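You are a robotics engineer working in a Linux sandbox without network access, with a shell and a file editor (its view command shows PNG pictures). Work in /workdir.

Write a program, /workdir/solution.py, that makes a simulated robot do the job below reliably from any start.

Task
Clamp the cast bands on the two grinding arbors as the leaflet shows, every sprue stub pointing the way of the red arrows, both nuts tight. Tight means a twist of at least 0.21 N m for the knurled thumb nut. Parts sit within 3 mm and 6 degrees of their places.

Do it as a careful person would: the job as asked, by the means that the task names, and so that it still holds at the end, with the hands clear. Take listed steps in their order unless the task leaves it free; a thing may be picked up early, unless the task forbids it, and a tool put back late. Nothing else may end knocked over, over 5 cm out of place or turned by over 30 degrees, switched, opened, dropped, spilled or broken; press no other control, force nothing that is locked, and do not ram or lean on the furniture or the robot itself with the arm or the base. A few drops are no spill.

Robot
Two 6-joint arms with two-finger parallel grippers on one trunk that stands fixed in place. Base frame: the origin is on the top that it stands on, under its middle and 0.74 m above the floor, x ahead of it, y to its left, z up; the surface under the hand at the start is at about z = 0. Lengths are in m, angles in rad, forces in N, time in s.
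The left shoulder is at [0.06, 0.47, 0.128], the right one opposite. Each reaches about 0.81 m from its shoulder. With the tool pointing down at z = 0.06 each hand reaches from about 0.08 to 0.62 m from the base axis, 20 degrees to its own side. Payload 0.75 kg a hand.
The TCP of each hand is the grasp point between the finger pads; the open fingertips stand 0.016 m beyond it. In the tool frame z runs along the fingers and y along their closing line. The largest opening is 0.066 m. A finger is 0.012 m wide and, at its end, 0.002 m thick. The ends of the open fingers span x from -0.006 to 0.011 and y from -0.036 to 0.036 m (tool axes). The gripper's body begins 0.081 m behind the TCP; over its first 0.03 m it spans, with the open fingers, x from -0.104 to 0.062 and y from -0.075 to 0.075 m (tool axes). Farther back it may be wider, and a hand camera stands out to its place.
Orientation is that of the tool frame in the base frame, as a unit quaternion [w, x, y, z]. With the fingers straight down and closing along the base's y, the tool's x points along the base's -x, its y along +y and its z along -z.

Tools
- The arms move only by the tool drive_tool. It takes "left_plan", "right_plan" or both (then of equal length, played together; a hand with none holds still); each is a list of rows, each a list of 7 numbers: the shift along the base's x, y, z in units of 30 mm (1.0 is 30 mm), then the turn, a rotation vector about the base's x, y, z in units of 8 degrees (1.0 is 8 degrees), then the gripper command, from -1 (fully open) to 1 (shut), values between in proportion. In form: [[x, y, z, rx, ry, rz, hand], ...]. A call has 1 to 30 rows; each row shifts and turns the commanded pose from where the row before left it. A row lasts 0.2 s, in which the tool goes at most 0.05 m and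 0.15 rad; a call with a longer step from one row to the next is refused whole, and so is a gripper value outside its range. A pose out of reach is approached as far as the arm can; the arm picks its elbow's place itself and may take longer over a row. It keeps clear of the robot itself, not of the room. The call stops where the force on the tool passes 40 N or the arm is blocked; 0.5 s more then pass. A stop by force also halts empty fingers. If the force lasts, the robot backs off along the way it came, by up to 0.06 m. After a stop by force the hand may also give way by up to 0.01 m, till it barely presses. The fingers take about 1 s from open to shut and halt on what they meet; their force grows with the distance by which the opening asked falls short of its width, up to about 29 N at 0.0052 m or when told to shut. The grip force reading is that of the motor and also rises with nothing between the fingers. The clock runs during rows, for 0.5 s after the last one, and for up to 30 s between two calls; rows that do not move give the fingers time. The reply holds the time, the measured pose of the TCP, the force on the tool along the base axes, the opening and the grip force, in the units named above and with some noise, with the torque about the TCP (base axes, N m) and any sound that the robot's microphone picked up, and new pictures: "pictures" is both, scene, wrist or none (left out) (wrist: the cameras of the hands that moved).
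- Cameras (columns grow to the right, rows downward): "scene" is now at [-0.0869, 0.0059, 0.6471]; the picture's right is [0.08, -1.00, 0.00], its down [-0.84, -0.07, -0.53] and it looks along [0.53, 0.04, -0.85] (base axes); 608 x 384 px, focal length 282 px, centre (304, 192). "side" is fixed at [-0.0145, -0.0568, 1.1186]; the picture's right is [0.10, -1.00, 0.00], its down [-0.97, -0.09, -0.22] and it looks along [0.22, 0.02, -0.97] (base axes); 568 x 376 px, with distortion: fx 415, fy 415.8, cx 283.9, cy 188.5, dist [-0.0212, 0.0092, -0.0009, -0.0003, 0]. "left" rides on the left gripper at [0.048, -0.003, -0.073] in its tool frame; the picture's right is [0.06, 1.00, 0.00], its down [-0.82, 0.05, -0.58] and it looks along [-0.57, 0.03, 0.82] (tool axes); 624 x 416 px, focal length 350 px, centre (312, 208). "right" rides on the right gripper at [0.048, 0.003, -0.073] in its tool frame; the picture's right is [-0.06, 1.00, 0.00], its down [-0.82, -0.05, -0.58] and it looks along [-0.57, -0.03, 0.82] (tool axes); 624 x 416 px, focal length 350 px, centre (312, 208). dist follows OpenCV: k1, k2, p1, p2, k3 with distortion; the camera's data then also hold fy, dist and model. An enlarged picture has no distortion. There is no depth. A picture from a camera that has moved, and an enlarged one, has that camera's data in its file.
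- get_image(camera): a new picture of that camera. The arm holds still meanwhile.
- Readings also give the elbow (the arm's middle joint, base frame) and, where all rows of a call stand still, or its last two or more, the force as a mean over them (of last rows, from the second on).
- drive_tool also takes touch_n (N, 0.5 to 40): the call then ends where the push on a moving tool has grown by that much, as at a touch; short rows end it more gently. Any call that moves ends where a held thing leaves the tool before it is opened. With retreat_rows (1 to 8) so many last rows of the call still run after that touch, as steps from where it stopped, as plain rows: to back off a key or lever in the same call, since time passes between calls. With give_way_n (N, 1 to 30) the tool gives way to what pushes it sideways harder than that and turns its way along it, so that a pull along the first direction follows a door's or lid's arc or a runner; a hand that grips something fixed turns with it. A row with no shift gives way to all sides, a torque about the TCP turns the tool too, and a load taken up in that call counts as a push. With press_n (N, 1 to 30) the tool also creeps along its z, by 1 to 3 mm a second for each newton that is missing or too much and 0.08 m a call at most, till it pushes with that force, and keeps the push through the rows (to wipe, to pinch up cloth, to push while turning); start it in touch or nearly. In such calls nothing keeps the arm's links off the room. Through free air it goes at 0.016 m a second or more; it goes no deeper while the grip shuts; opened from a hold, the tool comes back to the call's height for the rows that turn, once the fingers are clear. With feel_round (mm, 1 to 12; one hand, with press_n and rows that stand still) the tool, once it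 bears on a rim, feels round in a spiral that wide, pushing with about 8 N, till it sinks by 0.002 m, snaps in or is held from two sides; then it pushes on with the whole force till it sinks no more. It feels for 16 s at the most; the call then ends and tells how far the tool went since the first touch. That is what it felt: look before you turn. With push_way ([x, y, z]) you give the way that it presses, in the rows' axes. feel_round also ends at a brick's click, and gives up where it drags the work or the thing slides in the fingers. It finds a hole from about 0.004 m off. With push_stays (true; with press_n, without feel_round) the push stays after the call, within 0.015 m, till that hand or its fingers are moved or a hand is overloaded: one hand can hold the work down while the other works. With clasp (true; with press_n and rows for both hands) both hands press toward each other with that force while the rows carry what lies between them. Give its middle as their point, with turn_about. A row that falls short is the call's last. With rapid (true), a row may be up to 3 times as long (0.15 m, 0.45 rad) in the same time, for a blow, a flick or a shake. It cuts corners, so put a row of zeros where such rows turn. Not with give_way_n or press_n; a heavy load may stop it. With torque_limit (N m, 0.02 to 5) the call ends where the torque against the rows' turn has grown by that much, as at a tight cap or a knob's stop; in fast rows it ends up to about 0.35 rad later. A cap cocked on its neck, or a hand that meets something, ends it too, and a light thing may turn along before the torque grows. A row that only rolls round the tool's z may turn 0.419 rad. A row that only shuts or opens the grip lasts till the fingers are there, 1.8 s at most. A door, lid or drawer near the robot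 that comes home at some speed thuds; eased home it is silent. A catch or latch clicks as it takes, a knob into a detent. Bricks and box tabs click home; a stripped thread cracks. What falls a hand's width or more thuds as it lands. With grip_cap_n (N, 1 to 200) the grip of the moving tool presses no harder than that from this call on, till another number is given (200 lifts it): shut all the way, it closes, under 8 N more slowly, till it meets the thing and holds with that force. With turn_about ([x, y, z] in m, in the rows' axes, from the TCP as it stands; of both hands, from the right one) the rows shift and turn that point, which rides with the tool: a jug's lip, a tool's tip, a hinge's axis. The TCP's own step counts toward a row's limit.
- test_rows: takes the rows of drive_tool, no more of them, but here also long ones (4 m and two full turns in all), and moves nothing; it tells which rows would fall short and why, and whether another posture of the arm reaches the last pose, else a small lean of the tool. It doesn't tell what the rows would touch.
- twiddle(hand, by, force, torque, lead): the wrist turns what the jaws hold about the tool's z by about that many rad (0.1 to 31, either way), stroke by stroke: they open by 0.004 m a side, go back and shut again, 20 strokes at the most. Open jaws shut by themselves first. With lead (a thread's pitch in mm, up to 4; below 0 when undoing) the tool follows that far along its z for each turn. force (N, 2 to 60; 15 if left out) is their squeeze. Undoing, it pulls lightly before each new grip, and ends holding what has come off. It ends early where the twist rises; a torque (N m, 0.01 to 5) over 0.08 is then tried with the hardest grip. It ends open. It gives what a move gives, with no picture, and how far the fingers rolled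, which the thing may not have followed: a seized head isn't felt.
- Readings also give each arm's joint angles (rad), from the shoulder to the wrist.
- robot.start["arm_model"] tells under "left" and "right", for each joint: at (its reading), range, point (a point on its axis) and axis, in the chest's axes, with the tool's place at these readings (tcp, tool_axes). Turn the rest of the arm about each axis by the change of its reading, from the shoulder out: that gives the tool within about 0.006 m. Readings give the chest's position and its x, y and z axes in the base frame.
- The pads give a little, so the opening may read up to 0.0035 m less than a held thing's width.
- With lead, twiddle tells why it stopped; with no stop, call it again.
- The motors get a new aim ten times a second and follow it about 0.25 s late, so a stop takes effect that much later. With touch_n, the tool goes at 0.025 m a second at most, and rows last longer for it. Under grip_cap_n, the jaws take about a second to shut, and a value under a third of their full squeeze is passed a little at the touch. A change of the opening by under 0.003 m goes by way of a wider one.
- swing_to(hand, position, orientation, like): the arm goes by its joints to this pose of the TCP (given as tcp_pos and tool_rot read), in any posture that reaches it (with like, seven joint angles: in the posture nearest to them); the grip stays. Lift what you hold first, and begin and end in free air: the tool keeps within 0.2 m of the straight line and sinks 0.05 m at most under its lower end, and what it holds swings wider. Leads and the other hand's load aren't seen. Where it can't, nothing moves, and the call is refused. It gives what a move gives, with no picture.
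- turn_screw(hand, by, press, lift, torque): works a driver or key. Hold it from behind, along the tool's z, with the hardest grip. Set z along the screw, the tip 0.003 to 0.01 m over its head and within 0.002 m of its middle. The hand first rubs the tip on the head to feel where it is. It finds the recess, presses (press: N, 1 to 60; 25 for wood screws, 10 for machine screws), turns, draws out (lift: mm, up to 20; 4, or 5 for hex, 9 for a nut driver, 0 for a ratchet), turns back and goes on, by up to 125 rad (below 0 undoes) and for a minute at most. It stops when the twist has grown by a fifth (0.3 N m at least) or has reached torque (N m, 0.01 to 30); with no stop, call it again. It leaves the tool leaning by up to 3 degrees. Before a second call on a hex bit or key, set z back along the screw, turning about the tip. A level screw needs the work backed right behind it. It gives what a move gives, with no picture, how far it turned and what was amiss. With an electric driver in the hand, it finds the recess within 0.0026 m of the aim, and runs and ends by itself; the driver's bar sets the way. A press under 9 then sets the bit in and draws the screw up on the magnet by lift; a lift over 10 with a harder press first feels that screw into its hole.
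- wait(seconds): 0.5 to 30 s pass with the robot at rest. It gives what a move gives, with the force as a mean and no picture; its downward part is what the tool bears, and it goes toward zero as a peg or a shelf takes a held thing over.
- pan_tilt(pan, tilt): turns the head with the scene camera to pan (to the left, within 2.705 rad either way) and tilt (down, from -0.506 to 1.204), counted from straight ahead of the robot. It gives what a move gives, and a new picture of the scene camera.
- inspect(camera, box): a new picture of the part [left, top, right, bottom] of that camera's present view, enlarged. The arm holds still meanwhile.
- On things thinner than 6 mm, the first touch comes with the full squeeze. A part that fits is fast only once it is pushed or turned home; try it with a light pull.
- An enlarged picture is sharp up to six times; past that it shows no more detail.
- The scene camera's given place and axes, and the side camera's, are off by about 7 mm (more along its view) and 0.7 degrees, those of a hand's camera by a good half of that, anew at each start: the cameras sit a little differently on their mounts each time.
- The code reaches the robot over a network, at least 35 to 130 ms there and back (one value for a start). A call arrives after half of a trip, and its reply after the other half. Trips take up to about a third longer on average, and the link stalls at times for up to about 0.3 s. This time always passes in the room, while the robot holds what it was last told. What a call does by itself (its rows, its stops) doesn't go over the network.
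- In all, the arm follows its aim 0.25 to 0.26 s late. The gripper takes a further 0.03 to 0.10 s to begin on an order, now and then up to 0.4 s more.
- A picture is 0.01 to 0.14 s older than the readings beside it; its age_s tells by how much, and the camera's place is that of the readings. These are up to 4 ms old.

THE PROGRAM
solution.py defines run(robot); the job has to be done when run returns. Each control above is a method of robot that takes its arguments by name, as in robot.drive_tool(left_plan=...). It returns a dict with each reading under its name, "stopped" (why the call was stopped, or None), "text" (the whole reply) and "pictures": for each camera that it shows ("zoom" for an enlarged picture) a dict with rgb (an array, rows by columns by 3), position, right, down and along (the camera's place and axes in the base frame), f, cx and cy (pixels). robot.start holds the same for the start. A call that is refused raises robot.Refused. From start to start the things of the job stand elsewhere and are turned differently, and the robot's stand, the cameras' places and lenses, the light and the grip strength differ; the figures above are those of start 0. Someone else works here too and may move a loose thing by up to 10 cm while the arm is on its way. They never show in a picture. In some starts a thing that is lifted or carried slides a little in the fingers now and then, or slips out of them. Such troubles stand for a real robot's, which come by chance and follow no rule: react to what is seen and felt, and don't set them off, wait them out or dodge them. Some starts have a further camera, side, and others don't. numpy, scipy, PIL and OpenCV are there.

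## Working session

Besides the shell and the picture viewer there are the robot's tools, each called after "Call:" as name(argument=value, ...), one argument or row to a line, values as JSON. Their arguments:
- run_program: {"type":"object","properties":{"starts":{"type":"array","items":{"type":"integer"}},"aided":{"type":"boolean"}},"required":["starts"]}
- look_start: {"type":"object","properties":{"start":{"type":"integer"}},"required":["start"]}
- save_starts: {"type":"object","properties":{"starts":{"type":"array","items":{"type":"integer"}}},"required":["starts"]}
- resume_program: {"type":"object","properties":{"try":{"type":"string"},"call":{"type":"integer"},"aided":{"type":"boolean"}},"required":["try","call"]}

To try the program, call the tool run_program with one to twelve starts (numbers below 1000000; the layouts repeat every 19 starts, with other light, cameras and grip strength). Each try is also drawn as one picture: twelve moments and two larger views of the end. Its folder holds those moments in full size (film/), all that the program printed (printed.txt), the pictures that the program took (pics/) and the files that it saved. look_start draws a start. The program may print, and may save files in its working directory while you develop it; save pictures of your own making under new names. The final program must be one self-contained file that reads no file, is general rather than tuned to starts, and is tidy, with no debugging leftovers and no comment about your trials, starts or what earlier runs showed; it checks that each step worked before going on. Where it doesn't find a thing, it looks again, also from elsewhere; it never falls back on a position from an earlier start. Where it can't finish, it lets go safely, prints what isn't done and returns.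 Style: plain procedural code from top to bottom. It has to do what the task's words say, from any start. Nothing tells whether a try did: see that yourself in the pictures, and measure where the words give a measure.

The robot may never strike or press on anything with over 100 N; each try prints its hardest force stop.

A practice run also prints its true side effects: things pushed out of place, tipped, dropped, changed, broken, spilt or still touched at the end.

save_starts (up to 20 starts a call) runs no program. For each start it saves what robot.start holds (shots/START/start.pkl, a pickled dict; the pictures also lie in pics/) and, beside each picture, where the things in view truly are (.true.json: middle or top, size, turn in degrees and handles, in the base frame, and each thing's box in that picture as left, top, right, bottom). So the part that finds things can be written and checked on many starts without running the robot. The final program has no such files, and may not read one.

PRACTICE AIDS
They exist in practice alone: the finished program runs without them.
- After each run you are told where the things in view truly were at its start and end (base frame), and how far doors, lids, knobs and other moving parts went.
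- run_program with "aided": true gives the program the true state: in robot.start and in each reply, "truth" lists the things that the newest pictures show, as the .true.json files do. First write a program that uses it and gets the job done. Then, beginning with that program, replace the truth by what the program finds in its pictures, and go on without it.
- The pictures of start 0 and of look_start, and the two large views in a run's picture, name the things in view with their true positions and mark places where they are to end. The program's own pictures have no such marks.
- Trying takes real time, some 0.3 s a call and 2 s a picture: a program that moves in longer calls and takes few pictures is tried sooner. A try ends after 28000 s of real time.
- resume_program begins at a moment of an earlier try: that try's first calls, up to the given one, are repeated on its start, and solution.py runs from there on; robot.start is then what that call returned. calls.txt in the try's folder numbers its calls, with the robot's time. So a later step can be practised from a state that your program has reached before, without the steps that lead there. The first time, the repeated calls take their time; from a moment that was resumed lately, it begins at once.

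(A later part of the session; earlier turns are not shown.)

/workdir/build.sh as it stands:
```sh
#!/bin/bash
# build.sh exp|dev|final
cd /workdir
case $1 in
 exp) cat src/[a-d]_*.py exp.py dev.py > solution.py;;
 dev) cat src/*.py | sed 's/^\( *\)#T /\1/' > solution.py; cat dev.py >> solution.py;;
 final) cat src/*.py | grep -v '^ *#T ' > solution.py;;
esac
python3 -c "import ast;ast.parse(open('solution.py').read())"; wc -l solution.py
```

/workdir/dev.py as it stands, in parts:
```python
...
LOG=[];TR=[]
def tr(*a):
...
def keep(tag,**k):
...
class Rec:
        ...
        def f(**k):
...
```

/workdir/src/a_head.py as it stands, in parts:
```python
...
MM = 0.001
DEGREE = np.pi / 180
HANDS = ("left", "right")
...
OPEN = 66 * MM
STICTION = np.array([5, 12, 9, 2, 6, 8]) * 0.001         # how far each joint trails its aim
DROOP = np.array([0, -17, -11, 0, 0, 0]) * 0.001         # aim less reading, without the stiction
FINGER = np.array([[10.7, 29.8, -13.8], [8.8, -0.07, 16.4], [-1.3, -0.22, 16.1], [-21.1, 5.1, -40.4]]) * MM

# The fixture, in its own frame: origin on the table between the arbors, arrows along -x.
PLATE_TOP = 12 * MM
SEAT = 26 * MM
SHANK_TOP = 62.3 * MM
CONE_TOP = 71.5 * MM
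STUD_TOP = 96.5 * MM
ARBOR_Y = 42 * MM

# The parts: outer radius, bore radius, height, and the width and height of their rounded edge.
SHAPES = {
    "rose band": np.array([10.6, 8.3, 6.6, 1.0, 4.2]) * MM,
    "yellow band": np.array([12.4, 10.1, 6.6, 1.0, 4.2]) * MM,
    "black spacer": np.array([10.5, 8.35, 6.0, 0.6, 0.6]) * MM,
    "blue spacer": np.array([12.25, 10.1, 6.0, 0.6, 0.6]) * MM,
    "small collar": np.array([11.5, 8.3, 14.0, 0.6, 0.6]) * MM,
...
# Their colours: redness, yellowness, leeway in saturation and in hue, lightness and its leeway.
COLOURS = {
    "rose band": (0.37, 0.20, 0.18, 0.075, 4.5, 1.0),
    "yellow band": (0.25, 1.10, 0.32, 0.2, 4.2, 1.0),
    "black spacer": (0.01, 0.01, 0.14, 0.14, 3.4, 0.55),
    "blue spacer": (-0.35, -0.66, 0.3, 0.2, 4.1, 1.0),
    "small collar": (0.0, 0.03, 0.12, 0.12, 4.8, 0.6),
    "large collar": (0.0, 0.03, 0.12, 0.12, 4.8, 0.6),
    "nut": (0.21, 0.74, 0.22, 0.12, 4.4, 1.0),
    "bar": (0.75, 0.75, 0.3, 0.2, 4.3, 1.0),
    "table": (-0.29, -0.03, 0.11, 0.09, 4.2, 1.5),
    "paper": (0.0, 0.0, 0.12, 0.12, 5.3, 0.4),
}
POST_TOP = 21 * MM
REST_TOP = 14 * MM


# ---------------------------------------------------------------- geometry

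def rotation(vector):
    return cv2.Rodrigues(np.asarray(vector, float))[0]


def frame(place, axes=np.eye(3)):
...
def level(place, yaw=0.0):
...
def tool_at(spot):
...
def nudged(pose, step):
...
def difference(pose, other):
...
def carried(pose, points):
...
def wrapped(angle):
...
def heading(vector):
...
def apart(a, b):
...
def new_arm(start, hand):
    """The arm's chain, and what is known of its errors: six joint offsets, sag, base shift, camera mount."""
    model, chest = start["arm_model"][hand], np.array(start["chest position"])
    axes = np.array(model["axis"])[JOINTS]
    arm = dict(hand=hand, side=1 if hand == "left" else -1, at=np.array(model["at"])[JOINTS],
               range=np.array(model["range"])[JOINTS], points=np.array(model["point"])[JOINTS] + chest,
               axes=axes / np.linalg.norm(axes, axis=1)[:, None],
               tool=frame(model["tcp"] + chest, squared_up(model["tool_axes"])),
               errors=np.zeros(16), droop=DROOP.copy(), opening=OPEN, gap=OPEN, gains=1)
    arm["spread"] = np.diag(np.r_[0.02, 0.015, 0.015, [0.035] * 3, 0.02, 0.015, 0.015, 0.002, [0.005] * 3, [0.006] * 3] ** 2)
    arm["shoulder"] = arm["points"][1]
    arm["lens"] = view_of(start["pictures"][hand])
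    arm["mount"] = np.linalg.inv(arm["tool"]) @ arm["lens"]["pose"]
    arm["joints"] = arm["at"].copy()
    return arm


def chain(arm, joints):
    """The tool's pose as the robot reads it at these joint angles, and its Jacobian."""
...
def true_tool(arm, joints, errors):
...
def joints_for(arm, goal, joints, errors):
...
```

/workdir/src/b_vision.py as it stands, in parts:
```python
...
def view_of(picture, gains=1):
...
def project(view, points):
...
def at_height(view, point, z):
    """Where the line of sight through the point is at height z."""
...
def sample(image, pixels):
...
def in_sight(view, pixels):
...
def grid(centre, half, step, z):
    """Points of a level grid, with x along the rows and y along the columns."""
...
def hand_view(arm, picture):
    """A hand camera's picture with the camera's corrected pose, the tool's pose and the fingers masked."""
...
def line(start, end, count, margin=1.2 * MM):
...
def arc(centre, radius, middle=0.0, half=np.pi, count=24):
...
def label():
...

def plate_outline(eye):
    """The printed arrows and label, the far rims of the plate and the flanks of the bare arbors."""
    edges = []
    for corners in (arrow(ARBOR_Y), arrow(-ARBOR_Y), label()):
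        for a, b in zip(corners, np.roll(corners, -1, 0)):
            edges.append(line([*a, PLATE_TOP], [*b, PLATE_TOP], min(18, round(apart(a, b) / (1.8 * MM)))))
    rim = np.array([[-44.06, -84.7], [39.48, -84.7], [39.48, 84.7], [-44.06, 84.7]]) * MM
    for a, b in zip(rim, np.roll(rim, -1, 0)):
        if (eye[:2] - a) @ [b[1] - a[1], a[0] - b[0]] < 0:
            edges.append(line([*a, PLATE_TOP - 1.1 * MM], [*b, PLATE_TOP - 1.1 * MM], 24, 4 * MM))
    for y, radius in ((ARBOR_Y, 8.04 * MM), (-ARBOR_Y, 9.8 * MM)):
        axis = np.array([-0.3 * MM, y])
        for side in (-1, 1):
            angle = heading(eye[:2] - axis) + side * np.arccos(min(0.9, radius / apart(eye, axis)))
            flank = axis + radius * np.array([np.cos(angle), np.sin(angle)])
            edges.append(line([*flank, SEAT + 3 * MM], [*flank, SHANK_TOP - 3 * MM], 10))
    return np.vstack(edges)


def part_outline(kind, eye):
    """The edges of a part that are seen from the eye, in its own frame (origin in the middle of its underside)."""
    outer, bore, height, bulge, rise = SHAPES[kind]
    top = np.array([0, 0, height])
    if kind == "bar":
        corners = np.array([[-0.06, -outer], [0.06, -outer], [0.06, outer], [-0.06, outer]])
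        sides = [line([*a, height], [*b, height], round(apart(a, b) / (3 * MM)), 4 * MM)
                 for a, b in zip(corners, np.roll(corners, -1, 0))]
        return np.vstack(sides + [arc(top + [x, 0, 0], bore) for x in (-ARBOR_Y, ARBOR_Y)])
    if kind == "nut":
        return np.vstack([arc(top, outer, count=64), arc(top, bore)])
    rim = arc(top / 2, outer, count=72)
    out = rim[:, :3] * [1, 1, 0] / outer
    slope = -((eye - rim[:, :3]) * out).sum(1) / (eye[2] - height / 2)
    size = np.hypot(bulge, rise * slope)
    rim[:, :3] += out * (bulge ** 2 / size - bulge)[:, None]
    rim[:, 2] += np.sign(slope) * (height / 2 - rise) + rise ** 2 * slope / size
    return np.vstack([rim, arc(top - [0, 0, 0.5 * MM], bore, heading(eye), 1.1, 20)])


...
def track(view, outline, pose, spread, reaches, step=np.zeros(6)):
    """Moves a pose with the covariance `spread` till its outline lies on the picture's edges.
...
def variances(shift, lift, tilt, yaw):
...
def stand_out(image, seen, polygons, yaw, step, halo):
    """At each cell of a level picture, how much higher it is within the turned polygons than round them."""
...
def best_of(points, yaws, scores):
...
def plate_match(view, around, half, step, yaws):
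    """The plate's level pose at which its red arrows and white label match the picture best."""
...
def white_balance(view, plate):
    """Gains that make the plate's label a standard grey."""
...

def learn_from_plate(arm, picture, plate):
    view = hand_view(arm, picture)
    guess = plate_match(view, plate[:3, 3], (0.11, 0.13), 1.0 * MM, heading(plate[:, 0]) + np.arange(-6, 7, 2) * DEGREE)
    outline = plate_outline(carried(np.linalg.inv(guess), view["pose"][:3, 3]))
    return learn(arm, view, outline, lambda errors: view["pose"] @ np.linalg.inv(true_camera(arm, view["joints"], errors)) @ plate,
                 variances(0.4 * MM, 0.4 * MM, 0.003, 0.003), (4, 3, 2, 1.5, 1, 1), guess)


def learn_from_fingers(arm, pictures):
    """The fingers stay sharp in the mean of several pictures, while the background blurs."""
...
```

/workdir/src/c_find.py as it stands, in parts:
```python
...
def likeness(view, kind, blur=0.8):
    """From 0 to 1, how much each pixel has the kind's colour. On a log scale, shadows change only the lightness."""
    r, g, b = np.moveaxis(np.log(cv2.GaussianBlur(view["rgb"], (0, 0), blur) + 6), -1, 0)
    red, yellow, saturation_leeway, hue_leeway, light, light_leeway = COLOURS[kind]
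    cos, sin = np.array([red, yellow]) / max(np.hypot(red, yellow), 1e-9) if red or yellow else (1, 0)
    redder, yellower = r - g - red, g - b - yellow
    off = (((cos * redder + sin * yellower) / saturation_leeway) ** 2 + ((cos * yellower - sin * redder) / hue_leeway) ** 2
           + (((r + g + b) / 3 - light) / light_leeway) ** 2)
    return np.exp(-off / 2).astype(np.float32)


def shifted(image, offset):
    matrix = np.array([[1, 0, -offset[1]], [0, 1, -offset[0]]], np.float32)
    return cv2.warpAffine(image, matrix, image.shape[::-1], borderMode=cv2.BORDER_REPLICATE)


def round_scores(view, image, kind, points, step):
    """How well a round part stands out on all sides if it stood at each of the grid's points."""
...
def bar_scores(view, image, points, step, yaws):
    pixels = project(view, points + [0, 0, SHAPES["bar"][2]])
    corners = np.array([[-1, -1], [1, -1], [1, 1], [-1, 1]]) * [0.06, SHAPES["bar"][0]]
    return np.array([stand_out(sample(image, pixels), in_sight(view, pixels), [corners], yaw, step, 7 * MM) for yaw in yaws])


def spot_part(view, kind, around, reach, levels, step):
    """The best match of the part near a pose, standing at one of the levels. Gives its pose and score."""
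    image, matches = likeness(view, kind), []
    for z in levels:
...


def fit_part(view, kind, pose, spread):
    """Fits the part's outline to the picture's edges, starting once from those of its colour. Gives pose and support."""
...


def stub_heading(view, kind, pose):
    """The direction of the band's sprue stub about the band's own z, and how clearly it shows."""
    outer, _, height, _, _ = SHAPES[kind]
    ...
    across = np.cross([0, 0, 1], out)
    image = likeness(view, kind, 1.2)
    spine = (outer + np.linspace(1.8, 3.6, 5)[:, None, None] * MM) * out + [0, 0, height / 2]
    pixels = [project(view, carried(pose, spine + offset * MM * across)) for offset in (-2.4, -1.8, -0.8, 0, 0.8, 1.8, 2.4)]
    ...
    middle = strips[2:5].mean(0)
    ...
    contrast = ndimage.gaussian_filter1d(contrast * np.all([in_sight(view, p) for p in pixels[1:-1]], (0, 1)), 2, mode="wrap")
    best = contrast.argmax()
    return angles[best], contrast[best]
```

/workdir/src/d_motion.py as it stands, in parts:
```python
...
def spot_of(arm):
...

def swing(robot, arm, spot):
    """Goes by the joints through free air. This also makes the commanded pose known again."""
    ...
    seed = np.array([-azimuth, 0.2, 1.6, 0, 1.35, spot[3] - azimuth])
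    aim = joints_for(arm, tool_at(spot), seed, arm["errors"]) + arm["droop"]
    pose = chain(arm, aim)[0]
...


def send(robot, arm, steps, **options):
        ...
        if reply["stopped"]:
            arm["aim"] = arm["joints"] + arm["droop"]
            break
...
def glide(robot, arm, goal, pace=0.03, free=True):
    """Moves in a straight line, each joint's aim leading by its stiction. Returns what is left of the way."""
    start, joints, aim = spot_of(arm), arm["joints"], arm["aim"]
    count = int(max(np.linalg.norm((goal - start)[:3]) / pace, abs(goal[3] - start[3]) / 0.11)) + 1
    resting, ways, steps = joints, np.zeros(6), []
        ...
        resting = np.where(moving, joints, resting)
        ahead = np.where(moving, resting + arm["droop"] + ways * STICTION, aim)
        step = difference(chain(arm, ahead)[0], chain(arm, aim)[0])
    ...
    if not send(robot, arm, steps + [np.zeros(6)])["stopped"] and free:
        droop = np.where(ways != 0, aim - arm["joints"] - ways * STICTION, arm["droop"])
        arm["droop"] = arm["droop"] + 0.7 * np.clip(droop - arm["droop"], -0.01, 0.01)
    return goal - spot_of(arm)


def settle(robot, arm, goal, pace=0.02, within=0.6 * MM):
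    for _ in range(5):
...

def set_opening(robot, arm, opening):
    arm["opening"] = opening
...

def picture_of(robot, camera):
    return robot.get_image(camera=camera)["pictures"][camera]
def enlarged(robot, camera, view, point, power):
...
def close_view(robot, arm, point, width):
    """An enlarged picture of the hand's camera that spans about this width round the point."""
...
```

View /workdir/v/a.png

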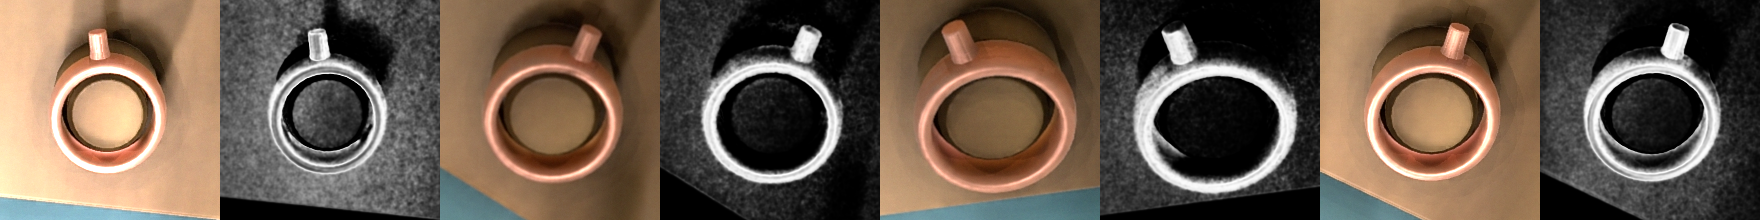

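```bash
cd /workdir && python3 - <<'EOF'
s=open('src/a_head.py').read()
a=s.index('COLOURS = {');b=s.index('# ---------------------------------------------------------------- geometry')
s=s[:a]+'''COLOURS = {
    "rose band": (0.345, 0.19, 0.18, 0.07, 4.5, 2.0),
    "yellow band": (0.25, 1.05, 0.35, 0.2, 4.2, 2.0),
    "black spacer": (0.03, 0.02, 0.15, 0.15, 3.4, 0.55),
    "blue spacer": (-0.35, -0.66, 0.3, 0.22, 4.1, 2.0),
    "small collar": (0.0, 0.03, 0.12, 0.12, 4.7, 0.6),
    "large collar": (0.0, 0.03, 0.12, 0.12, 4.7, 0.6),
    "nut": (0.21, 0.74, 0.22, 0.12, 4.4, 2.0),
    "bar": (0.75, 0.7, 0.28, 0.25, 4.3, 2.0),
    "table": (-0.29, -0.03, 0.13, 0.1, 4.2, 2.0),
}
BAR_HALF = 60 * MM
POST_TOP = 21 * MM
REST_TOP = 14 * MM
PITCH = 1.25 * MM

# The leaflet's steps, each with the parts for the thin arbor (on the left) and the thick one.
BANDS, SPACERS = ("rose band", "yellow band"), ("black spacer", "blue spacer")
STEPS = [BANDS, SPACERS, BANDS, SPACERS, BANDS, ("small collar", "large collar"), ("bar",), ("nut", "nut")]


'''+s[b:]
s=s.replace('''STICTION = np.array([5, 12, 9, 2, 6, 8]) * 0.001         # how far each joint trails its aim
DROOP = np.array([0, -17, -11, 0, 0, 0]) * 0.001         # aim less reading, without the stiction
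''','''STICTION = np.array([5, 9.5, 8, 2, 3.5, 5]) * 0.001      # how far each joint trails its aim
DROOP = np.array([0, -14, -11, 0, 0, 0]) * 0.001         # aim less reading, without the stiction
REACH = 0.592                                            # from shoulder to wrist, short of a straight elbow
WRIST = 0.216                                            # wrist above the fingertips
TRAVEL = 0.118                                           # height of the fingertips that clears the studs
''')
s=s.replace('''
# The fixture,''','''# The hand as boxes: from and to along the tool's x, half width (beyond a finger's face for the first three),
# from and to above the fingertips.
HAND = np.array([[-5, 11, 7, 0, 12], [-12, 12, 16, 12, 30], [-25, 18, 28, 30, 97], [30, 62, 15, 72, 110],
                 [-35, 35, 75, 95, 140], [-110, 0, 35, 97, 180], [-50, 50, 50, 140, 280]]) * MM

# The fixture,''')
s=s.replace('errors=np.zeros(16), droop=DROOP.copy(), opening=OPEN, gap=OPEN, gains=1)','errors=np.zeros(16), droop=DROOP, stiction=STICTION, opening=OPEN, gap=OPEN, gains=1,\n               calibrated=False, parked=False)')
s=s.replace('SHANK_TOP = 62.3 * MM','SHANK_TOP = 62.3 * MM').replace('ARBOR_Y = 42 * MM','ARBOR_Y = 42 * MM\nARBORS = np.array([[-0.3, 42, 0], [-0.3, -42, 0]]) * MM\nRIM = np.array([[-44.06, -84.7], [39.48, -84.7], [39.48, 84.7], [-44.06, 84.7]]) * MM')
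open('src/a_head.py','w').write(s)

s=open('src/b_vision.py').read()
s=s.replace('''    rim = np.array([[-44.06, -84.7], [39.48, -84.7], [39.48, 84.7], [-44.06, 84.7]]) * MM
    for a, b in zip(rim, np.roll(rim, -1, 0)):''','''    for a, b in zip(RIM, np.roll(RIM, -1, 0)):''')
s=s.replace('''    for y, radius in ((ARBOR_Y, 8.04 * MM), (-ARBOR_Y, 9.8 * MM)):
        axis = np.array([-0.3 * MM, y])
''','''    for axis, radius in zip(ARBORS[:, :2], (8.04 * MM, 9.8 * MM)):
''')
s=s.replace('''def plate_outline(eye):''','''def bar_corners():
    return np.array([[-1, -1], [1, -1], [1, 1], [-1, 1]]) * [BAR_HALF, SHAPES["bar"][0]]


def plate_outline(eye):''')
s=s.replace('''        corners = np.array([[-0.06, -outer], [0.06, -outer], [0.06, outer], [-0.06, outer]])
''','''        corners = bar_corners()
''')
s=s.replace('''def learn_from_plate(arm, picture, plate):
    view = hand_view(arm, picture)
''','''def learn_from_plate(arm, view, plate):
''')
open('src/b_vision.py','w').write(s)

s=open('src/c_find.py').read()
a=s.index('    cos, sin = np.array([red, yellow])');b=s.index('def shifted')
s=s[:a]+'''    saturation = np.hypot(red, yellow)
    along, across = ((r - g) * red + (g - b) * yellow) / saturation, ((g - b) * red - (r - g) * yellow) / saturation
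    across = across * np.clip(saturation / np.maximum(along, 1e-3), 1, 2 if saturation > 0.1 else 1)
    off = ((along - saturation) / saturation_leeway) ** 2 + (across / hue_leeway) ** 2 + (((r + g + b) / 3 - light) / light_leeway) ** 2
    return np.exp(-off / 2).astype(np.float32)


'''+s[b:]
s=s.replace('''    corners = np.array([[-1, -1], [1, -1], [1, 1], [-1, 1]]) * [0.06, SHAPES["bar"][0]]
    return np.array([stand_out(sample(image, pixels), in_sight(view, pixels), [corners], yaw, step, 7 * MM) for yaw in yaws])''','''    plane, seen = sample(image, pixels), in_sight(view, pixels)
    return np.array([stand_out(plane, seen, [bar_corners()], yaw, step, 7 * MM) for yaw in yaws])''')
a=s.index('def spot_part');b=s.index('def fit_part')
s=s[:a]+'''def match_part(view, image, kind, around, reach):
    """The best match of the part within reach of a pose and at its height. Gives a level pose and its score."""
    step = 0.8 * MM if kind == "bar" else 0.45 * MM
    points = grid(around[:2, 3], (reach + (0.07 if kind == "bar" else 0.016),) * 2, step, around[2, 3])
    yaws = heading(around[:, 0]) + (np.arange(-9, 10, 1.5) * DEGREE if kind == "bar" else np.zeros(1))
    scores = bar_scores(view, image, points, step, yaws) if kind == "bar" else round_scores(view, image, kind, points, step)[None]
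    pose, score = best_of(points, yaws, scores * (apart(points, around[:3, 3]) < reach))
    pose[2, 3] = around[2, 3]
    return pose, score


'''+s[b:]
a=s.index('def fit_part');b=s.index('def stub_heading')
s=s[:a]+'''def fit_part(view, image, kind, pose, spread, on_arbor=False):
    """Fits the part's outline to the picture's edges, starting once from those of its colour. Gives pose and support."""
    eye = carried(np.linalg.inv(pose), view["pose"][:3, 3])
    outline = part_outline(kind, eye)
    if on_arbor:
        outline = outline[outline[:, :2] @ eye[:2] > -0.3 * SHAPES[kind][0] * apart(eye, [0, 0])]
    tinted = dict(view, rgb=np.dstack([100 * image] * 3))
    starts = [track(first, outline, pose, spread, (1.2, 0.8, 0.5))[0] for first in (tinted, view)]
    step, _, support = max((track(view, outline, pose, spread, (0.3, 0.25), start) for start in starts), key=lambda fit: fit[2])
    return nudged(pose, step), support


'''+s[b:]
s=s.replace('''def stub_heading(view, kind, pose):
    """The direction of the band's sprue stub about the band's own z, and how clearly it shows."""''','''def along_stub(view, image, kind, pose):
    """The band's pose turned so that its x runs along the sprue stub, and how clearly the stub shows."""''')
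s=s.replace('''    image = likeness(view, kind, 1.2)
    spine''','''    spine''')
s=s.replace('''    best = contrast.argmax()
    return angles[best], contrast[best]
''','''    return pose @ level([0, 0, 0], angles[contrast.argmax()]), contrast.max()


def levels_of(kind):
    """The heights at which the part may stand, the usual one first."""
    return {"nut": (0, PLATE_TOP), "bar": (REST_TOP, 0)}.get(kind, (POST_TOP, PLATE_TOP, 0))


def locate(view, kind, around, reach):
    """The pose of a part that lies within reach of the given one, or None."""
    image, fits = likeness(view, kind, 1.0), []
    for z in levels_of(kind):
        pose, score = match_part(view, image, kind, frame(at_height(view, around[:3, 3], z), around[:3, :3]), reach)
        pose, support = fit_part(view, image, kind, pose, variances(3 * MM, 2.5 * MM, 0.004, 0.03))
        fits.append((support + 0.3 * score - 0.02 * abs(pose[2, 3] - z) / MM, pose, z, score, support))
    _, pose, z, score, support = max(fits, key=lambda fit: fit[0])
    #T tr('locate',kind,pose[:3,3]*1000,'lvl',z,'score',score,'sup',support,[round(f[0],2) for f in fits]); keep('locate',view=view,kind=kind,T=pose,around=around,reach=reach)
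    if score < 0.2 or support < 0.5:
        return None
    pose[:3, 3] = at_height(view, pose[:3, 3], np.clip(pose[2, 3], z - 2.5 * MM, z + 2.5 * MM))
    if kind in BANDS:
        pose, clarity = along_stub(view, image, kind, pose)
        #T tr('stub',heading(pose[:,0])*57.3,clarity); LOG[-1][1]['T']=pose
        if clarity < 0.1:
            return None
    return pose
''')
open('src/c_find.py','w').write(s)

s=open('src/d_motion.py').read()
s=s.replace('''def swing(robot''','''def sagged(arm, joints):
    """The aim at which the joints would rest at these angles if they had no stiction."""
    aim = joints + arm["droop"]
    aim[1] -= 0.05 * (apart(chain(arm, joints)[0][:3, 3], arm["shoulder"]) - 0.4)
    return aim


def swing(robot''')
s=s.replace('''    aim = joints_for(arm, tool_at(spot), seed, arm["errors"]) + arm["droop"]''','''    aim = sagged(arm, joints_for(arm, tool_at(spot), seed, arm["errors"]))''')
s=s.replace('''            arm["aim"] = arm["joints"] + arm["droop"]''','''            arm["aim"] = sagged(arm, arm["joints"])''')
s=s.replace('''resting + arm["droop"] + ways * STICTION, aim)''','''sagged(arm, resting) + ways * arm["stiction"], aim)''')
s=s.replace('''        droop = np.where(ways != 0, aim - arm["joints"] - ways * STICTION, arm["droop"])
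        arm["droop"] = arm["droop"] + 0.7 * np.clip(droop - arm["droop"], -0.01, 0.01)
''','''        trailing = np.clip(aim - sagged(arm, arm["joints"]) - ways * arm["stiction"], -0.008, 0.008) * np.abs(ways)
        arm["droop"] = arm["droop"] + 0.4 * trailing
        arm["stiction"] = np.clip(arm["stiction"] + 0.25 * ways * trailing, 0.2 * STICTION, 1.5 * STICTION)
    #T keep('glide',hand=arm['hand'],aim=aim,q=arm['joints'],want=joints,ways=ways,count=count,free=free,droop=arm['droop'],st=arm['stiction'],dist=np.linalg.norm((goal-start)[:3]))
''')
s=s.replace('abs(goal[3] - start[3]) / 0.11)','abs(goal[3] - start[3]) / 0.125)')
a=s.index('def settle');b=s.index('def set_opening')
s=s[:a]+'''def settle(robot, arm, goal, pace, across, upward):
    """Glides to the goal, and again while the hand rests farther off it than allowed."""
    for _ in range(5):
        left = glide(robot, arm, goal, pace)
        if np.linalg.norm(left[:2]) < across and abs(left[2]) < upward and abs(left[3]) < 0.8 * DEGREE:
            break
    return left


'''+s[b:]
s=s.replace('''def picture_of''','''def roll(robot, arm, angle, rate, sink=0.0, **options):
    """Turns the wrist alone, counter-clockwise as seen from above, and lets the aim sink meanwhile."""
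    pose, count = chain(arm, arm["aim"])[0], int(abs(angle) / rate) + 1
    step = np.r_[pose[:3, 2] * sink, -pose[:3, 2] * angle]
    arm["aim"] = joints_for(arm, nudged(pose, step), arm["aim"] + [0, 0, 0, 0, 0, angle], np.zeros(16))
    return send(robot, arm, [step / count] * count, rapid=rate > 0.14, **options)


def picture_of''')
open('src/d_motion.py','w').write(s)
EOF
cat > src/e_survey.py <<'EOF'
# ---------------------------------------------------------------- the bench

def park(robot, shop, arm):
    if not arm["parked"]:
        spot = np.array([0.27, 0.45 * arm["side"], 0.23, 0])
        if "aim" in arm:
            rise(robot, arm)
            travel(robot, shop, arm, np.r_[spot[:2], TRAVEL + 0.04, spot_of(arm)[3] * 0])
        swing(robot, arm, spot)
        arm["parked"] = True


def find_leaflet(view):
    """The outline that the leaflet covers on the table as this camera sees it, and the ends of its lower edge."""
    points = grid([0.36, 0], (0.26, 0.5), 2 * MM, 0)
    dimmest = sample(view["rgb"], project(view, points)).min(2)
    _, labels, stats, _ = cv2.connectedComponentsWithStats((dimmest > 1.7 * np.median(dimmest[:100])).astype(np.uint8))
    if len(stats) < 2 or stats[1:, cv2.CC_STAT_AREA].max() < 1000:
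        return None, None
    paper = points[labels == 1 + stats[1:, cv2.CC_STAT_AREA].argmax()][:, :2].astype(np.float32)
    hull = cv2.approxPolyDP(cv2.convexHull(paper), 5 * MM, True)[:, 0]
    sides = [(a, b) for a, b in zip(hull, np.roll(hull, -1, 0)) if a[0] + b[0] < 2 * hull[:, 0].mean()]
    return hull, max(sides, key=lambda side: abs(side[0][1] - side[1][1]))


def find_plate(robot, shop):
    """Fixes the plate's pose, and from it the scene camera's error and white balance."""
    for pan in (0, 0.25, -0.25):
        head = view_of(robot.pan_tilt(pan=pan, tilt=1.2)["pictures"]["scene"])
        head["hidden"] = np.zeros(head["rgb"].shape[:2], np.uint8)
        hull = find_leaflet(head)[0]
        if hull is not None:
            cv2.fillPoly(head["hidden"], [np.round(project(head, np.c_[hull, np.zeros(len(hull))])).astype(np.int32)], 255)
        plate = plate_match(head, [0.25, 0], (0.25, 0.3), 2 * MM, np.arange(-40, 41, 5) * DEGREE)
        close = view_of(enlarged(robot, "scene", head, plate[:3, 3], 5))
        plate = plate_match(close, plate[:3, 3], (0.08, 0.1), MM, heading(plate[:, 0]) + np.arange(-6, 7, 2) * DEGREE)
        outline = plate_outline(carried(np.linalg.inv(plate), close["pose"][:3, 3]))
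        step, _, support = track(close, outline, plate, variances(0.01, 0.015, 0.012, 0.03), (4, 3, 2, 1.5, 1, 1))
        #T tr('plate',nudged(plate,step)[:3,3],support); keep('plate',view=close,head=head['rgb'].astype(np.uint8))
        if support > 0.55:
            seen = nudged(plate, step)
            shop["plate"] = level([*seen[:2, 3], 0], heading(seen[:, 0]))
            shop["arbors"] = carried(shop["plate"], ARBORS)
            shop["correction"], shop["gains"] = shop["plate"] @ np.linalg.inv(seen), white_balance(close, seen)
            return
    raise RuntimeError("the plate with the arbors was not found")


def scene_view(shop, picture):
    view = view_of(picture, shop["gains"])
    return dict(view, pose=shop["correction"] @ view["pose"])


def could_lie_at(shop, view, place):
    """False for the robot, for drawings on the leaflet and for whatever is on an arbor."""
    sight = np.array([at_height(view, place, z) for z in np.arange(0.02, 0.105, 0.005)])
    return (min(apart(sight, arbor).min() for arbor in shop["arbors"]) > 0.016 and apart(place, [0, 0]) > 0.06
            and all(apart(place, arm["shoulder"]) > 0.125 for arm in shop["arms"])
            and (shop["paper"] is None or cv2.pointPolygonTest(shop["paper"], tuple(map(float, place[:2])), True) < -5 * MM))


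def sightings(shop, view, middle, half):
    """The parts still needed that seem to lie in this stretch of the picture."""
    found = []
    for kind in sorted(set(shop["needed"])):
        image, step = likeness(view, kind, 0.6), 2 * MM if kind == "bar" else MM
        points = grid(middle, np.add(half, 0.07 if kind == "bar" else 0.016), step, levels_of(kind)[0])
        yaws = np.arange(0, 180, 5) * DEGREE
        scores = bar_scores(view, image, points, step, yaws) if kind == "bar" else round_scores(view, image, kind, points, step)[None]
        score = scores.max(0)
        for row, column in np.argwhere((score > 0.2) & (score == ndimage.maximum_filter(score, 25))):
            place = points[row, column]
            if could_lie_at(shop, view, place + [0, 0, SHAPES[kind][2]]):
                found.append(dict(kind=kind, pose=level(place, yaws[scores[:, row, column].argmax()]), score=score[row, column]))
    return found


def take_stock(shop, found):
    """Keeps the best sighting at each place, and no more of a kind than are needed."""
    shop["parts"] = []
    for part in sorted(found, key=lambda part: -part["score"]):
        kind, place = part["kind"], part["pose"][:3, 3]
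        if (sum(other["kind"] == kind for other in shop["parts"]) < shop["needed"].count(kind)
                and all(apart(place, other["pose"][:3, 3]) > 0.018 for other in shop["parts"])
                and not any(kind == missed and apart(place, there) < 0.01 for missed, there in shop["empty"])):
            shop["parts"].append(part)
    #T tr('stock',*['%s(%d,%d)%.2f'%(p['kind'][:5],*(p['pose'][:2,3]*1000),p['score']) for p in sorted(shop['parts'],key=lambda p:p['kind'])])


def survey(robot, shop):
    """With both arms out of the way, maps the loose parts and the free table from the head's camera."""
    for arm in shop["arms"]:
        park(robot, shop, arm)
    if "plate" not in shop:
        find_plate(robot, shop)
    head = scene_view(shop, picture_of(robot, "scene"))
    shop["paper"], shop["paper edge"] = find_leaflet(head)
    found = []
    for x, power in ((0.36, 3.0), (0.07, 2.4)):
        for y in (0.28, 0, -0.28):
            view = scene_view(shop, enlarged(robot, "scene", head, np.array([x, y, 0]), power))
            found += sightings(shop, view, (x, y), (0.17, 0.18))
            #T keep('tile',view=view,middle=(x,y))
    take_stock(shop, found)
    points = grid([0.2, 0], (0.3, 0.46), 4 * MM, 0)
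    covered = sample(likeness(head, "table", 0.6), project(head, points)) < 0.25
    shop["clutter"] = points[cv2.morphologyEx(covered.astype(np.uint8), cv2.MORPH_OPEN, np.ones((2, 2), np.uint8)) > 0]
    #T keep('shop',shop={k:v for k,v in shop.items() if k!='arms'},view=head)


# ---------------------------------------------------------------- room to move

def column(place, radius, low, high):
    return np.vstack([arc([*place[:2], z], radius, count=10)[:, :3] for z in np.linspace(low, high, int((high - low) / 0.012) + 2)])


def obstacles(shop, spare=None, radius=0.0):
    """Points on all that the hand must not touch, less those within the radius round one place."""
    points = [shop["clutter"] + [0, 0, PLATE_TOP]]
    points += [column([0.005 - 0.18 * z, 0], 0.026, z, z) for z in np.arange(0.02, 0.4, 0.02)] + [column([0, 0], 0.052, 0.02, 0.02)]
    for arbor in shop["arbors"]:
        points += [column(arbor, 0.014, SEAT, CONE_TOP), column(arbor, 0.008, CONE_TOP, STUD_TOP)]
    for part in shop["parts"]:
        top = part["pose"][2, 3] + SHAPES[part["kind"]][2]
        for x in np.linspace(-0.048, 0.048, 9) if part["kind"] == "bar" else [0]:
            points.append(column(carried(part["pose"], [x, 0, 0]), SHAPES[part["kind"]][0], top - 0.006, top))
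    if shop["paper"] is not None:
        edge = line([*shop["paper edge"][0], 0], [*shop["paper edge"][1], 0], 30, 0)[:, :3]
        points += [edge + [0.3 * z, 0, z] for z in np.arange(0, 0.26, 0.015)]
    points = np.vstack(points)
    return points if spare is None else points[apart(points, spare) > radius]


def room(arm, points, spot, opening):
    """How far the hand at this spot stays from the points; -1 if the arm cannot be there."""
    way = spot[:3] + [0, 0, WRIST] - arm["shoulder"]
    if np.linalg.norm(way) > REACH or apart(way, [0, 0]) < 0.12 or abs(spot[3] - heading(way)) > arm["range"][5, 1] - 0.1:
        return -1.0
    near = points[(apart(points, spot) < 0.16) & (points[:, 2] > spot[2] - 2 * MM)] - spot[:3]
    x, y, z = (near @ rotation([0, 0, spot[3]]) * [-1, 1, 1]).T[..., None]
    widths = HAND[:, 2] + opening / 2 * (np.arange(len(HAND)) < 3)
    outside = np.maximum([np.maximum(HAND[:, 0] - x, x - HAND[:, 1]), np.abs(y) - widths, np.maximum(HAND[:, 3] - z, z - HAND[:, 4])], 0)
    return np.linalg.norm(outside, axis=0).min(initial=0.04)


def yaws_like(yaw):
    return wrapped(yaw) + 2 * np.pi * np.array([-1, 0, 1])


def best_yaw(arm, points, place, opening, yaws, near):
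    """Of these yaws, the one nearest to a given one that leaves the hand enough room, and that room."""
    options = [(yaw, room(arm, points, np.r_[place, yaw], opening)) for yaw in yaws]
    return max(options, key=lambda option: min(option[1], 0.015) - 0.001 * abs(option[0] - near))


def rise(robot, arm):
    spot = spot_of(arm)
    if spot[2] < TRAVEL - 0.008:
        glide(robot, arm, np.r_[spot[:2], TRAVEL, spot[3]], 0.02)


def travel(robot, shop, arm, goal):
    """Goes over the studs to the goal, by the clearest of a few ways. A held part is not carried over an arbor."""
    start, points = spot_of(arm), obstacles(shop)
    points = points[points[:, 2] > TRAVEL - 0.012]
    ways = [[goal], [np.r_[start[:3], goal[3]], goal], [np.r_[goal[:3], start[3]], goal]]
    for x in (-0.09, -0.045, 0.045, 0.09):
        for y in (0.06, 0.2):
            via = carried(shop["plate"], [x, y * arm["side"], TRAVEL])
            ways += [[np.r_[via, yaw], goal] for yaw in (start[3], goal[3])] + [[np.r_[via, start[3]], np.r_[via, goal[3]], goal]]
    best, best_merit = None, -np.inf
    for way in ways:
        legs = [(a, b, max(apart(a, b) / 0.03, abs(b[3] - a[3]) / 0.125)) for a, b in zip([start] + way, way)]
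        merit = -0.0001 * sum(rows + 4 for _, _, rows in legs)
        if merit + 0.02 <= best_merit:
            continue
        spots = np.vstack([np.linspace(a, b, int(1.5 * rows) + 2)[1:] for a, b, rows in legs])
        clear = min(0.02, *(room(arm, points, spot, arm["opening"]) for spot in spots))
        if arm["opening"] == 0:
            clear = min(clear, max(0.008, min(apart(spots, arbor).min() for arbor in shop["arbors"]) - 0.008))
        if merit + clear > best_merit:
            best, best_merit = way, merit + clear
    #T tr('travel',len(best),best_merit)
    for spot in best:
        glide(robot, arm, spot)


def calibrate(robot, shop, arm):
    """Learns the arm's errors and its camera's place from views of the plate and of its own fingers."""
    plate, points, pictures, gains = shop["plate"], obstacles(shop), [], []
    side = max(0.03 * arm["side"], arm["side"] * 0.03)
    for x, y, z, yaw in ((0, 0.07, 0.16, 0), (0, 0.06, 0.12, 45), (-0.02, 0.03, 0.118, 0), (0, 0.04, 0.12, -80), (0, 0.04, 0.12, -140)):
        place = carried(plate, [x, y * arm["side"], z])
        yaw = heading(plate[:, 0]) + arm["side"] * yaw * DEGREE
        while room(arm, points, np.r_[place, yaw], OPEN) < 0.015 and apart(place, plate[:3, 3]) < 0.15:
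            place += 0.01 * (np.array([0.2, 0.47 * arm["side"], z]) - place) / apart(place, [0.2, 0.47 * arm["side"]])
        if room(arm, points, np.r_[place, yaw], OPEN) >= 0.015:
            travel(robot, shop, arm, np.r_[place, yaw])
            pictures.append(picture_of(robot, arm["hand"]))
    fingers, good = learn_from_fingers(arm, pictures), 0
    for picture in pictures:
        if learn_from_plate(arm, hand_view(arm, picture), plate):
            good += 1
            gains.append(white_balance(hand_view(arm, picture), plate))
    #T e=arm['errors'];tr('cal',fingers,good,len(pictures),np.degrees(e[:6]),e[6],e[7:13]*1000,np.degrees(e[13:]));keep('cal',hand=arm['hand'],pictures=pictures,arm=dict(arm))
    if not fingers or good < 3:
        raise RuntimeError(f"the {arm['hand']} hand's camera could not be checked against the plate")
    arm["gains"], arm["calibrated"] = np.median(gains, 0), True


EOF
sed -i '/^    side = max(0.03/d; s/TRAVEL + 0.04, spot_of(arm)\[3\] \* 0\]/TRAVEL + 0.04, 0]/' src/e_survey.py
cat > src/f_task.py <<'EOF'
# ---------------------------------------------------------------- handling one part

ALL_YAWS = np.arange(-270, 271, 10) * DEGREE


def opening_for(kind):
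    return 2 * SHAPES[kind][0] + 12 * MM


def grip_point(kind, pose, yaw):
    """Where the fingertips go to grip the part. The pads' middle is a little off the wrist's axis; a nut goes on it."""
    height = {"nut": 6.5, "bar": 1.5, "small collar": 5, "large collar": 5}.get(kind, 0.8) * MM
    off = 0 if kind == "nut" else 3 * MM
    return pose[:3, 3] + [off * np.cos(yaw), off * np.sin(yaw), height]


def can_work_at(arm, place):
    return np.linalg.norm([*place[:2], TRAVEL + WRIST] - arm["shoulder"]) < REACH - 0.004


def plan_grip(shop, arm, kind, pose, goal, aligned):
    """The yaws at which to take the part and to put it at the goal, and the least room that this leaves the hand."""
    own = 0.075 if kind == "bar" else SHAPES[kind][0] + 0.016
    ends = [(pose, obstacles(shop, pose[:3, 3], own)), (goal, obstacles(shop, goal[:3, 3], 0.016))]
    if kind != "bar":
        beside = shop["clutter"][apart(shop["clutter"], pose[:3, 3]) < own]
        ends[0] = pose, np.vstack([ends[0][1], beside[np.abs(beside - pose[:3, 3])[:, 0] > 1] + [0, 0, PLATE_TOP]])
    rooms = {}

    def room_at(end, yaw):
        if (end, round(yaw, 3)) not in rooms:
            place = grip_point(kind, ends[end][0], yaw)
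            rooms[end, round(yaw, 3)] = min(room(arm, ends[end][1], np.r_[place[:2], z, yaw], opening_for(kind)) for z in (place[2], TRAVEL))
        return rooms[end, round(yaw, 3)]

    offsets = np.array([0, 180]) if kind == "bar" else np.arange(0, 360, 10)
    offsets = offsets[np.abs(np.sin(offsets * DEGREE)) < 0.7] if kind in BANDS else offsets
    now, plans = spot_of(arm)[3], []
    for offset in offsets * DEGREE:
        for take in yaws_like(heading(pose[:, 0]) + offset):
            turns = (0, np.pi) if kind == "bar" else (0,)
            puts = np.concatenate([yaws_like(heading(goal[:, 0]) + offset + turn) for turn in turns]) if aligned else ALL_YAWS
            for put in puts if room_at(0, take) >= 0 else []:
                clear = min(room_at(0, take), room_at(1, put))
                effort = abs(take - now) + abs(put - take) + abs(put) + (3 * abs(np.sin(offset)) if kind in BANDS else 0)
                plans.append((min(clear, 0.015) + 0.1 * min(room_at(1, put), 0.015) - 0.0005 * effort, take, put, clear))
    return max(plans)[1:] if plans else (0, 0, -1)


def free_place(shop, kind, arms):
    """A level pose on the bare table, with room round it, that these arms reach."""
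    points = obstacles(shop)
    points = points[points[:, 2] < 0.13]
    places = [p for p in grid([0.2, 0], (0.14, 0.16), 0.008, 0).reshape(-1, 3) if all(can_work_at(arm, p) for arm in arms)]
    margins = np.where(points[:, 2] > 0.04, 0.03, 0)
    poses = [level(p, yaw) for p in places for yaw in ((0, np.pi / 2) if kind == "bar" else (0,))]
    body = np.c_[np.linspace(-0.05, 0.05, 5), np.zeros((5, 2))] if kind == "bar" else np.zeros((1, 3))
    gaps = [min(0.06, *((apart(points, p) - margins).min() for p in carried(pose, body))) - 0.01 * apart(pose[:3, 3], shop["plate"][:3, 3])
            for pose in poses]
    #T tr('free',poses[np.argmax(gaps)][:3,3],max(gaps))
    if max(gaps, default=0) < 0.02:
        raise RuntimeError(f"there is no free place to set the {kind} down")
    return poses[np.argmax(gaps)]


def bring_in(robot, shop, arm):
    """Makes this the only arm over the bench."""
    for other in shop["arms"]:
        if other is not arm:
            park(robot, shop, other)
    arm["parked"] = False


def look_at(robot, arm, kind, pose, reach):
    width = 2 * reach + (0.1 if kind == "bar" else 0.036)
    return locate(close_view(robot, arm, pose[:3, 3] + [0, 0, SHAPES[kind][2] / 2], width), kind, pose, reach)


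def find_from_above(robot, shop, arm, kind, pose):
    yaws = np.concatenate([yaws_like(heading(pose[:, 0]) + turn) for turn in (0, np.pi)]) if kind == "bar" else ALL_YAWS
    points = obstacles(shop)
    yaw, _ = best_yaw(arm, points[points[:, 2] > 0.04], np.r_[pose[:2, 3], 0.04], opening_for(kind), yaws, spot_of(arm)[3])
    travel(robot, shop, arm, np.r_[pose[:2, 3], TRAVEL, yaw])
    return look_at(robot, arm, kind, pose, 0.028)


def holding(arm, kind):
    return arm["opening"] == 0 and -3.5 * MM < arm["gap"] - 2 * SHAPES[kind][0] < 1.5 * MM


def take(robot, shop, arm, kind, pose, yaw):
    """Grips and lifts the part. Gives its pose in the tool's frame, or None."""
    height = SHAPES[kind][2]
    if abs(yaw - spot_of(arm)[3]) > 0.05:
        travel(robot, shop, arm, np.r_[grip_point(kind, pose, yaw)[:2], TRAVEL, yaw])
    arm["opening"] = opening_for(kind)
    glide(robot, arm, np.r_[grip_point(kind, pose, yaw)[:2], max(levels_of(kind)) + height + 0.012, yaw], 0.02)
    seen = look_at(robot, arm, kind, pose, 0.009)
    if seen is None:
        return None
    if kind in BANDS or kind == "bar":
        yaw += wrapped(2 * (heading(seen[:, 0]) - heading(pose[:, 0]))) / 2
    spot = np.r_[grip_point(kind, seen, yaw), yaw]
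    settle(robot, arm, np.r_[spot[:2], seen[2, 3] + height + 0.002, yaw], 0.008, 2.5 * MM, 2.5 * MM)
    left = settle(robot, arm, spot, 0.004, 1.5 * MM, 0.9 * MM)
    if np.abs(left[:3]).max() > 3 * MM:
        return None
    held = np.linalg.inv(true_tool(arm, arm["joints"], arm["errors"])) @ seen
    held[1, 3] = 0
    set_opening(robot, arm, 0)
    if not holding(arm, kind):
        return None
    spot = spot_of(arm)
    glide(robot, arm, spot + [0, 0, 0.016, 0], 0.005, free=False)
    rise(robot, arm)
    return held if holding(arm, kind) else None


def seen_in_hand(robot, arm, kind, held):
    """The held part's pose in the tool's frame as the hand's camera sees it now."""
    expected = true_tool(arm, arm["joints"], arm["errors"]) @ held
    view = close_view(robot, arm, expected[:3, 3] + [0, 0, SHAPES[kind][2] / 2], 0.11 if kind == "bar" else 0.055)
    image, expected = likeness(view, kind, 1.0), view["tool"] @ held
    axes = np.kron(np.eye(2), view["tool"][:3, :3])
    fits = []
    for start, slide, tilt in ((expected, 0.8 * MM, 0.02), (match_part(view, image, kind, expected, 0.009)[0], 3 * MM, 0.2)):
        spread = axes @ np.diag(np.array([slide, 0.5 * MM, slide, 0.01, tilt, 0.02]) ** 2) @ axes.T
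        fits.append(fit_part(view, image, kind, start, spread))
    pose, support = fits[0] if fits[0][1] > fits[1][1] - 0.08 else fits[1]
    if support < 0.5:
        pose = expected
    if kind in BANDS:
        turned, clarity = along_stub(view, image, kind, pose)
        #T tr('stub',clarity)
        pose = turned if clarity > 0.25 else pose
    #T new=np.linalg.inv(view['tool'])@pose;tr('held',kind,new[:3,3]*1000,'change',np.round(difference(new,held)*[1000,1000,1000,57.3,57.3,57.3],1),[round(f[1],2) for f in fits]);keep('held',view=view,kind=kind,T=pose,held=held)
    return np.linalg.inv(view["tool"]) @ pose


def spot_for(held, goal, yaw, z):
    """The spot at which the held part's underside is over the goal at height z."""
    return np.r_[[*goal[:2, 3], z] - (tool_at(np.array([0, 0, 0, yaw])) @ held)[:3, 3], yaw]


def let_go(robot, arm, kind):
    set_opening(robot, arm, opening_for(kind))
    rise(robot, arm)


def set_down(robot, shop, arm, kind, held, goal, yaw):
    """Puts the held part on the table and notes where it is."""
    travel(robot, shop, arm, np.r_[spot_for(held, goal, yaw, 0)[:2], TRAVEL, yaw])
    for z, pace in ((0.03, 0.02), (0.008, 0.006), (0.001, 0.003)):
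        if holding(arm, kind):
            glide(robot, arm, spot_for(held, goal, yaw, z), pace, free=z > 0.005)
    if holding(arm, kind):
        pose = true_tool(arm, arm["joints"], arm["errors"]) @ held
        shop["parts"].append(dict(kind=kind, pose=level([*pose[:2, 3], 0], heading(pose[:, 0])), score=2))
    let_go(robot, arm, kind)


def put_on(robot, shop, arm, kind, held, goal, yaw):
    """Lowers the held part over its arbor, or the bar over both. True if it got down, still held."""
    points = obstacles(shop)
    beside = [np.r_[carried(level(goal[:3, 3], heading(shop["plate"][:, 0])), [x, 0, 0])[:2], TRAVEL, yaw] for x in (-0.035, 0.035)]
    travel(robot, shop, arm, max(beside, key=lambda spot: min(0.015, room(arm, points, spot, 0.03)) - 0.01 * apart(spot, spot_of(arm))))
    for attempt in range(3):
        if not holding(arm, kind):
            return False
        held = seen_in_hand(robot, arm, kind, held)
        if kind in BANDS or kind == "bar":
            period = 2 * np.pi if kind in BANDS else np.pi
            turn = heading(goal[:, 0]) - heading((tool_at(np.array([0, 0, 0, yaw])) @ held)[:, 0])
            yaw += (turn + period / 2) % period - period / 2
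        settle(robot, arm, spot_for(held, goal, yaw, STUD_TOP + 0.012), 0.015, 4 * MM, 5 * MM)
        if kind in ("bar", "nut"):
            settle(robot, arm, spot_for(held, goal, yaw, STUD_TOP + 0.006), 0.004, 1.5 * MM, 2 * MM)
            settle(robot, arm, spot_for(held, goal, yaw, STUD_TOP + 0.002), 0.003, 0.8 * MM, 1.5 * MM)
            stages = [(STUD_TOP - 0.005, 0.002), (goal[2, 3] + 0.001, 0.003)]
        else:
            settle(robot, arm, spot_for(held, goal, yaw, CONE_TOP + 0.002), 0.008, 2 * MM, 3 * MM)
            stages = [(max(SHANK_TOP - 0.007, goal[2, 3] + 0.002), 0.004), (goal[2, 3] + 0.002, 0.006)]
        for z, pace in stages:
            left = glide(robot, arm, spot_for(held, goal, yaw, z), pace, free=False)
            if left[2] < -3 * MM or not holding(arm, kind):
                break
        else:
            if abs(left[3]) > DEGREE or left[2] < -1.5 * MM:
                glide(robot, arm, spot_for(held, goal, yaw, z), pace, free=False)
            return True
        if holding(arm, kind):
            glide(robot, arm, spot_for(held, goal, yaw, STUD_TOP + 0.012), 0.008, free=False)
    return False


def seen_on_arbor(robot, shop, arm, kind, goal):
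    """Looks at the seat from the side of the arrows. Gives the pose of the part there, or None."""
    facing = heading(shop["plate"][:, 0])
    place = carried(level(goal[:3, 3], facing), [0 if kind == "bar" else -0.03, 0, 0])[:2]
    yaw = spot_of(arm)[3] if kind == "bar" else facing
    travel(robot, shop, arm, np.r_[place, TRAVEL, yaw])
    view = close_view(robot, arm, goal[:3, 3] + [0, 0, SHAPES[kind][2] / 2], 0.12 if kind == "bar" else 0.05)
    image = likeness(view, kind, 1.0)
    pose, support = fit_part(view, image, kind, goal, variances(0.8 * MM, 1.0 * MM, 0.01, 0.01), kind not in ("bar", "nut"))
    clarity = 1
    if kind in BANDS:
        pose, clarity = along_stub(view, image, kind, pose)
    #T tr('placed',kind,np.round(difference(pose,goal)*[1000,1000,1000,57.3,57.3,57.3],1),support,clarity);keep('placed',view=view,kind=kind,T=pose,goal=goal)
    return pose


def twist(reply, arm):
    return reply[arm["hand"] + "_ft_torque"][2]


def screw_down(robot, shop, arm, goal):
    """Runs the nut down its stud in long strokes of the wrist."""
    points = obstacles(shop, goal[:3, 3], 0.016)
    spot = spot_of(arm)
    clear = np.array([room(arm, points, np.r_[spot[:3], yaw], 0.04) > 0.012 for yaw in ALL_YAWS])
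    runs = ndimage.label(clear)[0]
    span = ALL_YAWS[runs == runs[np.abs(ALL_YAWS - spot[3]).argmin()]]
    #T tr('span',span[0],span[-1])
    for stroke in range(12):
        angle = spot_of(arm)[3] - span[0]
        reply = roll(robot, arm, -angle, 0.4, angle / (2 * np.pi) * PITCH, torque_limit=0.15)
        #T tr('stroke',spot_of(arm)*[1000,1000,1000,57.3])
        if reply["stopped"]:
            break
        set_opening(robot, arm, 0.034)
        roll(robot, arm, span[-1] - spot_of(arm)[3], 0.44)
        set_opening(robot, arm, 0)
    #T keep('state',arm=dict(arm),shop={k:v for k,v in shop.items() if k!='arms'},goal=goal,n=robot.n)


def fit_one(robot, shop, kind, goal):
    """Brings one part of this kind to its goal, by way of the table if one arm cannot reach both."""
    for attempt in range(8):
        known = [part for part in shop["parts"] if part["kind"] == kind]
        if not known:
            survey(robot, shop)
            continue
        part = max(known, key=lambda part: part["score"])
        place = part["pose"][:3, 3]
        arm = max(shop["arms"], key=lambda arm: (can_work_at(arm, place), can_work_at(arm, goal[:3, 3]),
                                                 -max(apart(arm["shoulder"], place), apart(arm["shoulder"], goal[:3, 3]))))
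        shop["parts"] = [other for other in shop["parts"] if other is not part]
        #T tr('=====',kind,arm['hand'],place,'attempt',attempt)
        bring_in(robot, shop, arm)
        pose = find_from_above(robot, shop, arm, kind, part["pose"])
        if pose is None:
            shop["empty"].append((kind, place))
            survey(robot, shop)
            continue
        target = goal
        take_yaw, put_yaw, clear = plan_grip(shop, arm, kind, pose, goal, kind in BANDS or kind == "bar")
        if clear < 2 * MM:
            target = free_place(shop, kind, shop["arms"])
            take_yaw, put_yaw, clear = plan_grip(shop, arm, kind, pose, target, kind == "bar")
        #T tr('plan',take_yaw*57.3,put_yaw*57.3,clear,target is goal)
        held = take(robot, shop, arm, kind, pose, take_yaw)
        if held is None:
            let_go(robot, arm, kind)
            survey(robot, shop)
        elif target is not goal:
            set_down(robot, shop, arm, kind, held, target, put_yaw)
        elif put_on(robot, shop, arm, kind, held, goal, put_yaw):
            if kind == "nut":
                screw_down(robot, shop, arm, goal)
            let_go(robot, arm, kind)
            seen_on_arbor(robot, shop, arm, kind, goal)
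            return
        else:
            raise RuntimeError("jam")
    raise RuntimeError(f"the {kind} could not be put on")


def run(robot):
    shop = dict(arms=[new_arm(robot.start, hand) for hand in HANDS], needed=[kind for step in STEPS for kind in step], empty=[])
    survey(robot, shop)
    for arm in shop["arms"]:
        bring_in(robot, shop, arm)
        calibrate(robot, shop, arm)
    z = SEAT
    for step in STEPS:
        for kind, arbor in zip(step, ARBORS if len(step) == 2 else [ARBORS.mean(0)]):
            top = 0.087 if kind == "nut" else z
            fit_one(robot, shop, kind, shop["plate"] @ level(arbor + [0, 0, top], np.pi / 2 if kind == "bar" else np.pi))
            shop["needed"].remove(kind)
        z += SHAPES[step[0]][2]
    for arm in shop["arms"]:
        park(robot, shop, arm)
EOF
./build.sh dev
```

```text
1174 solution.py
```

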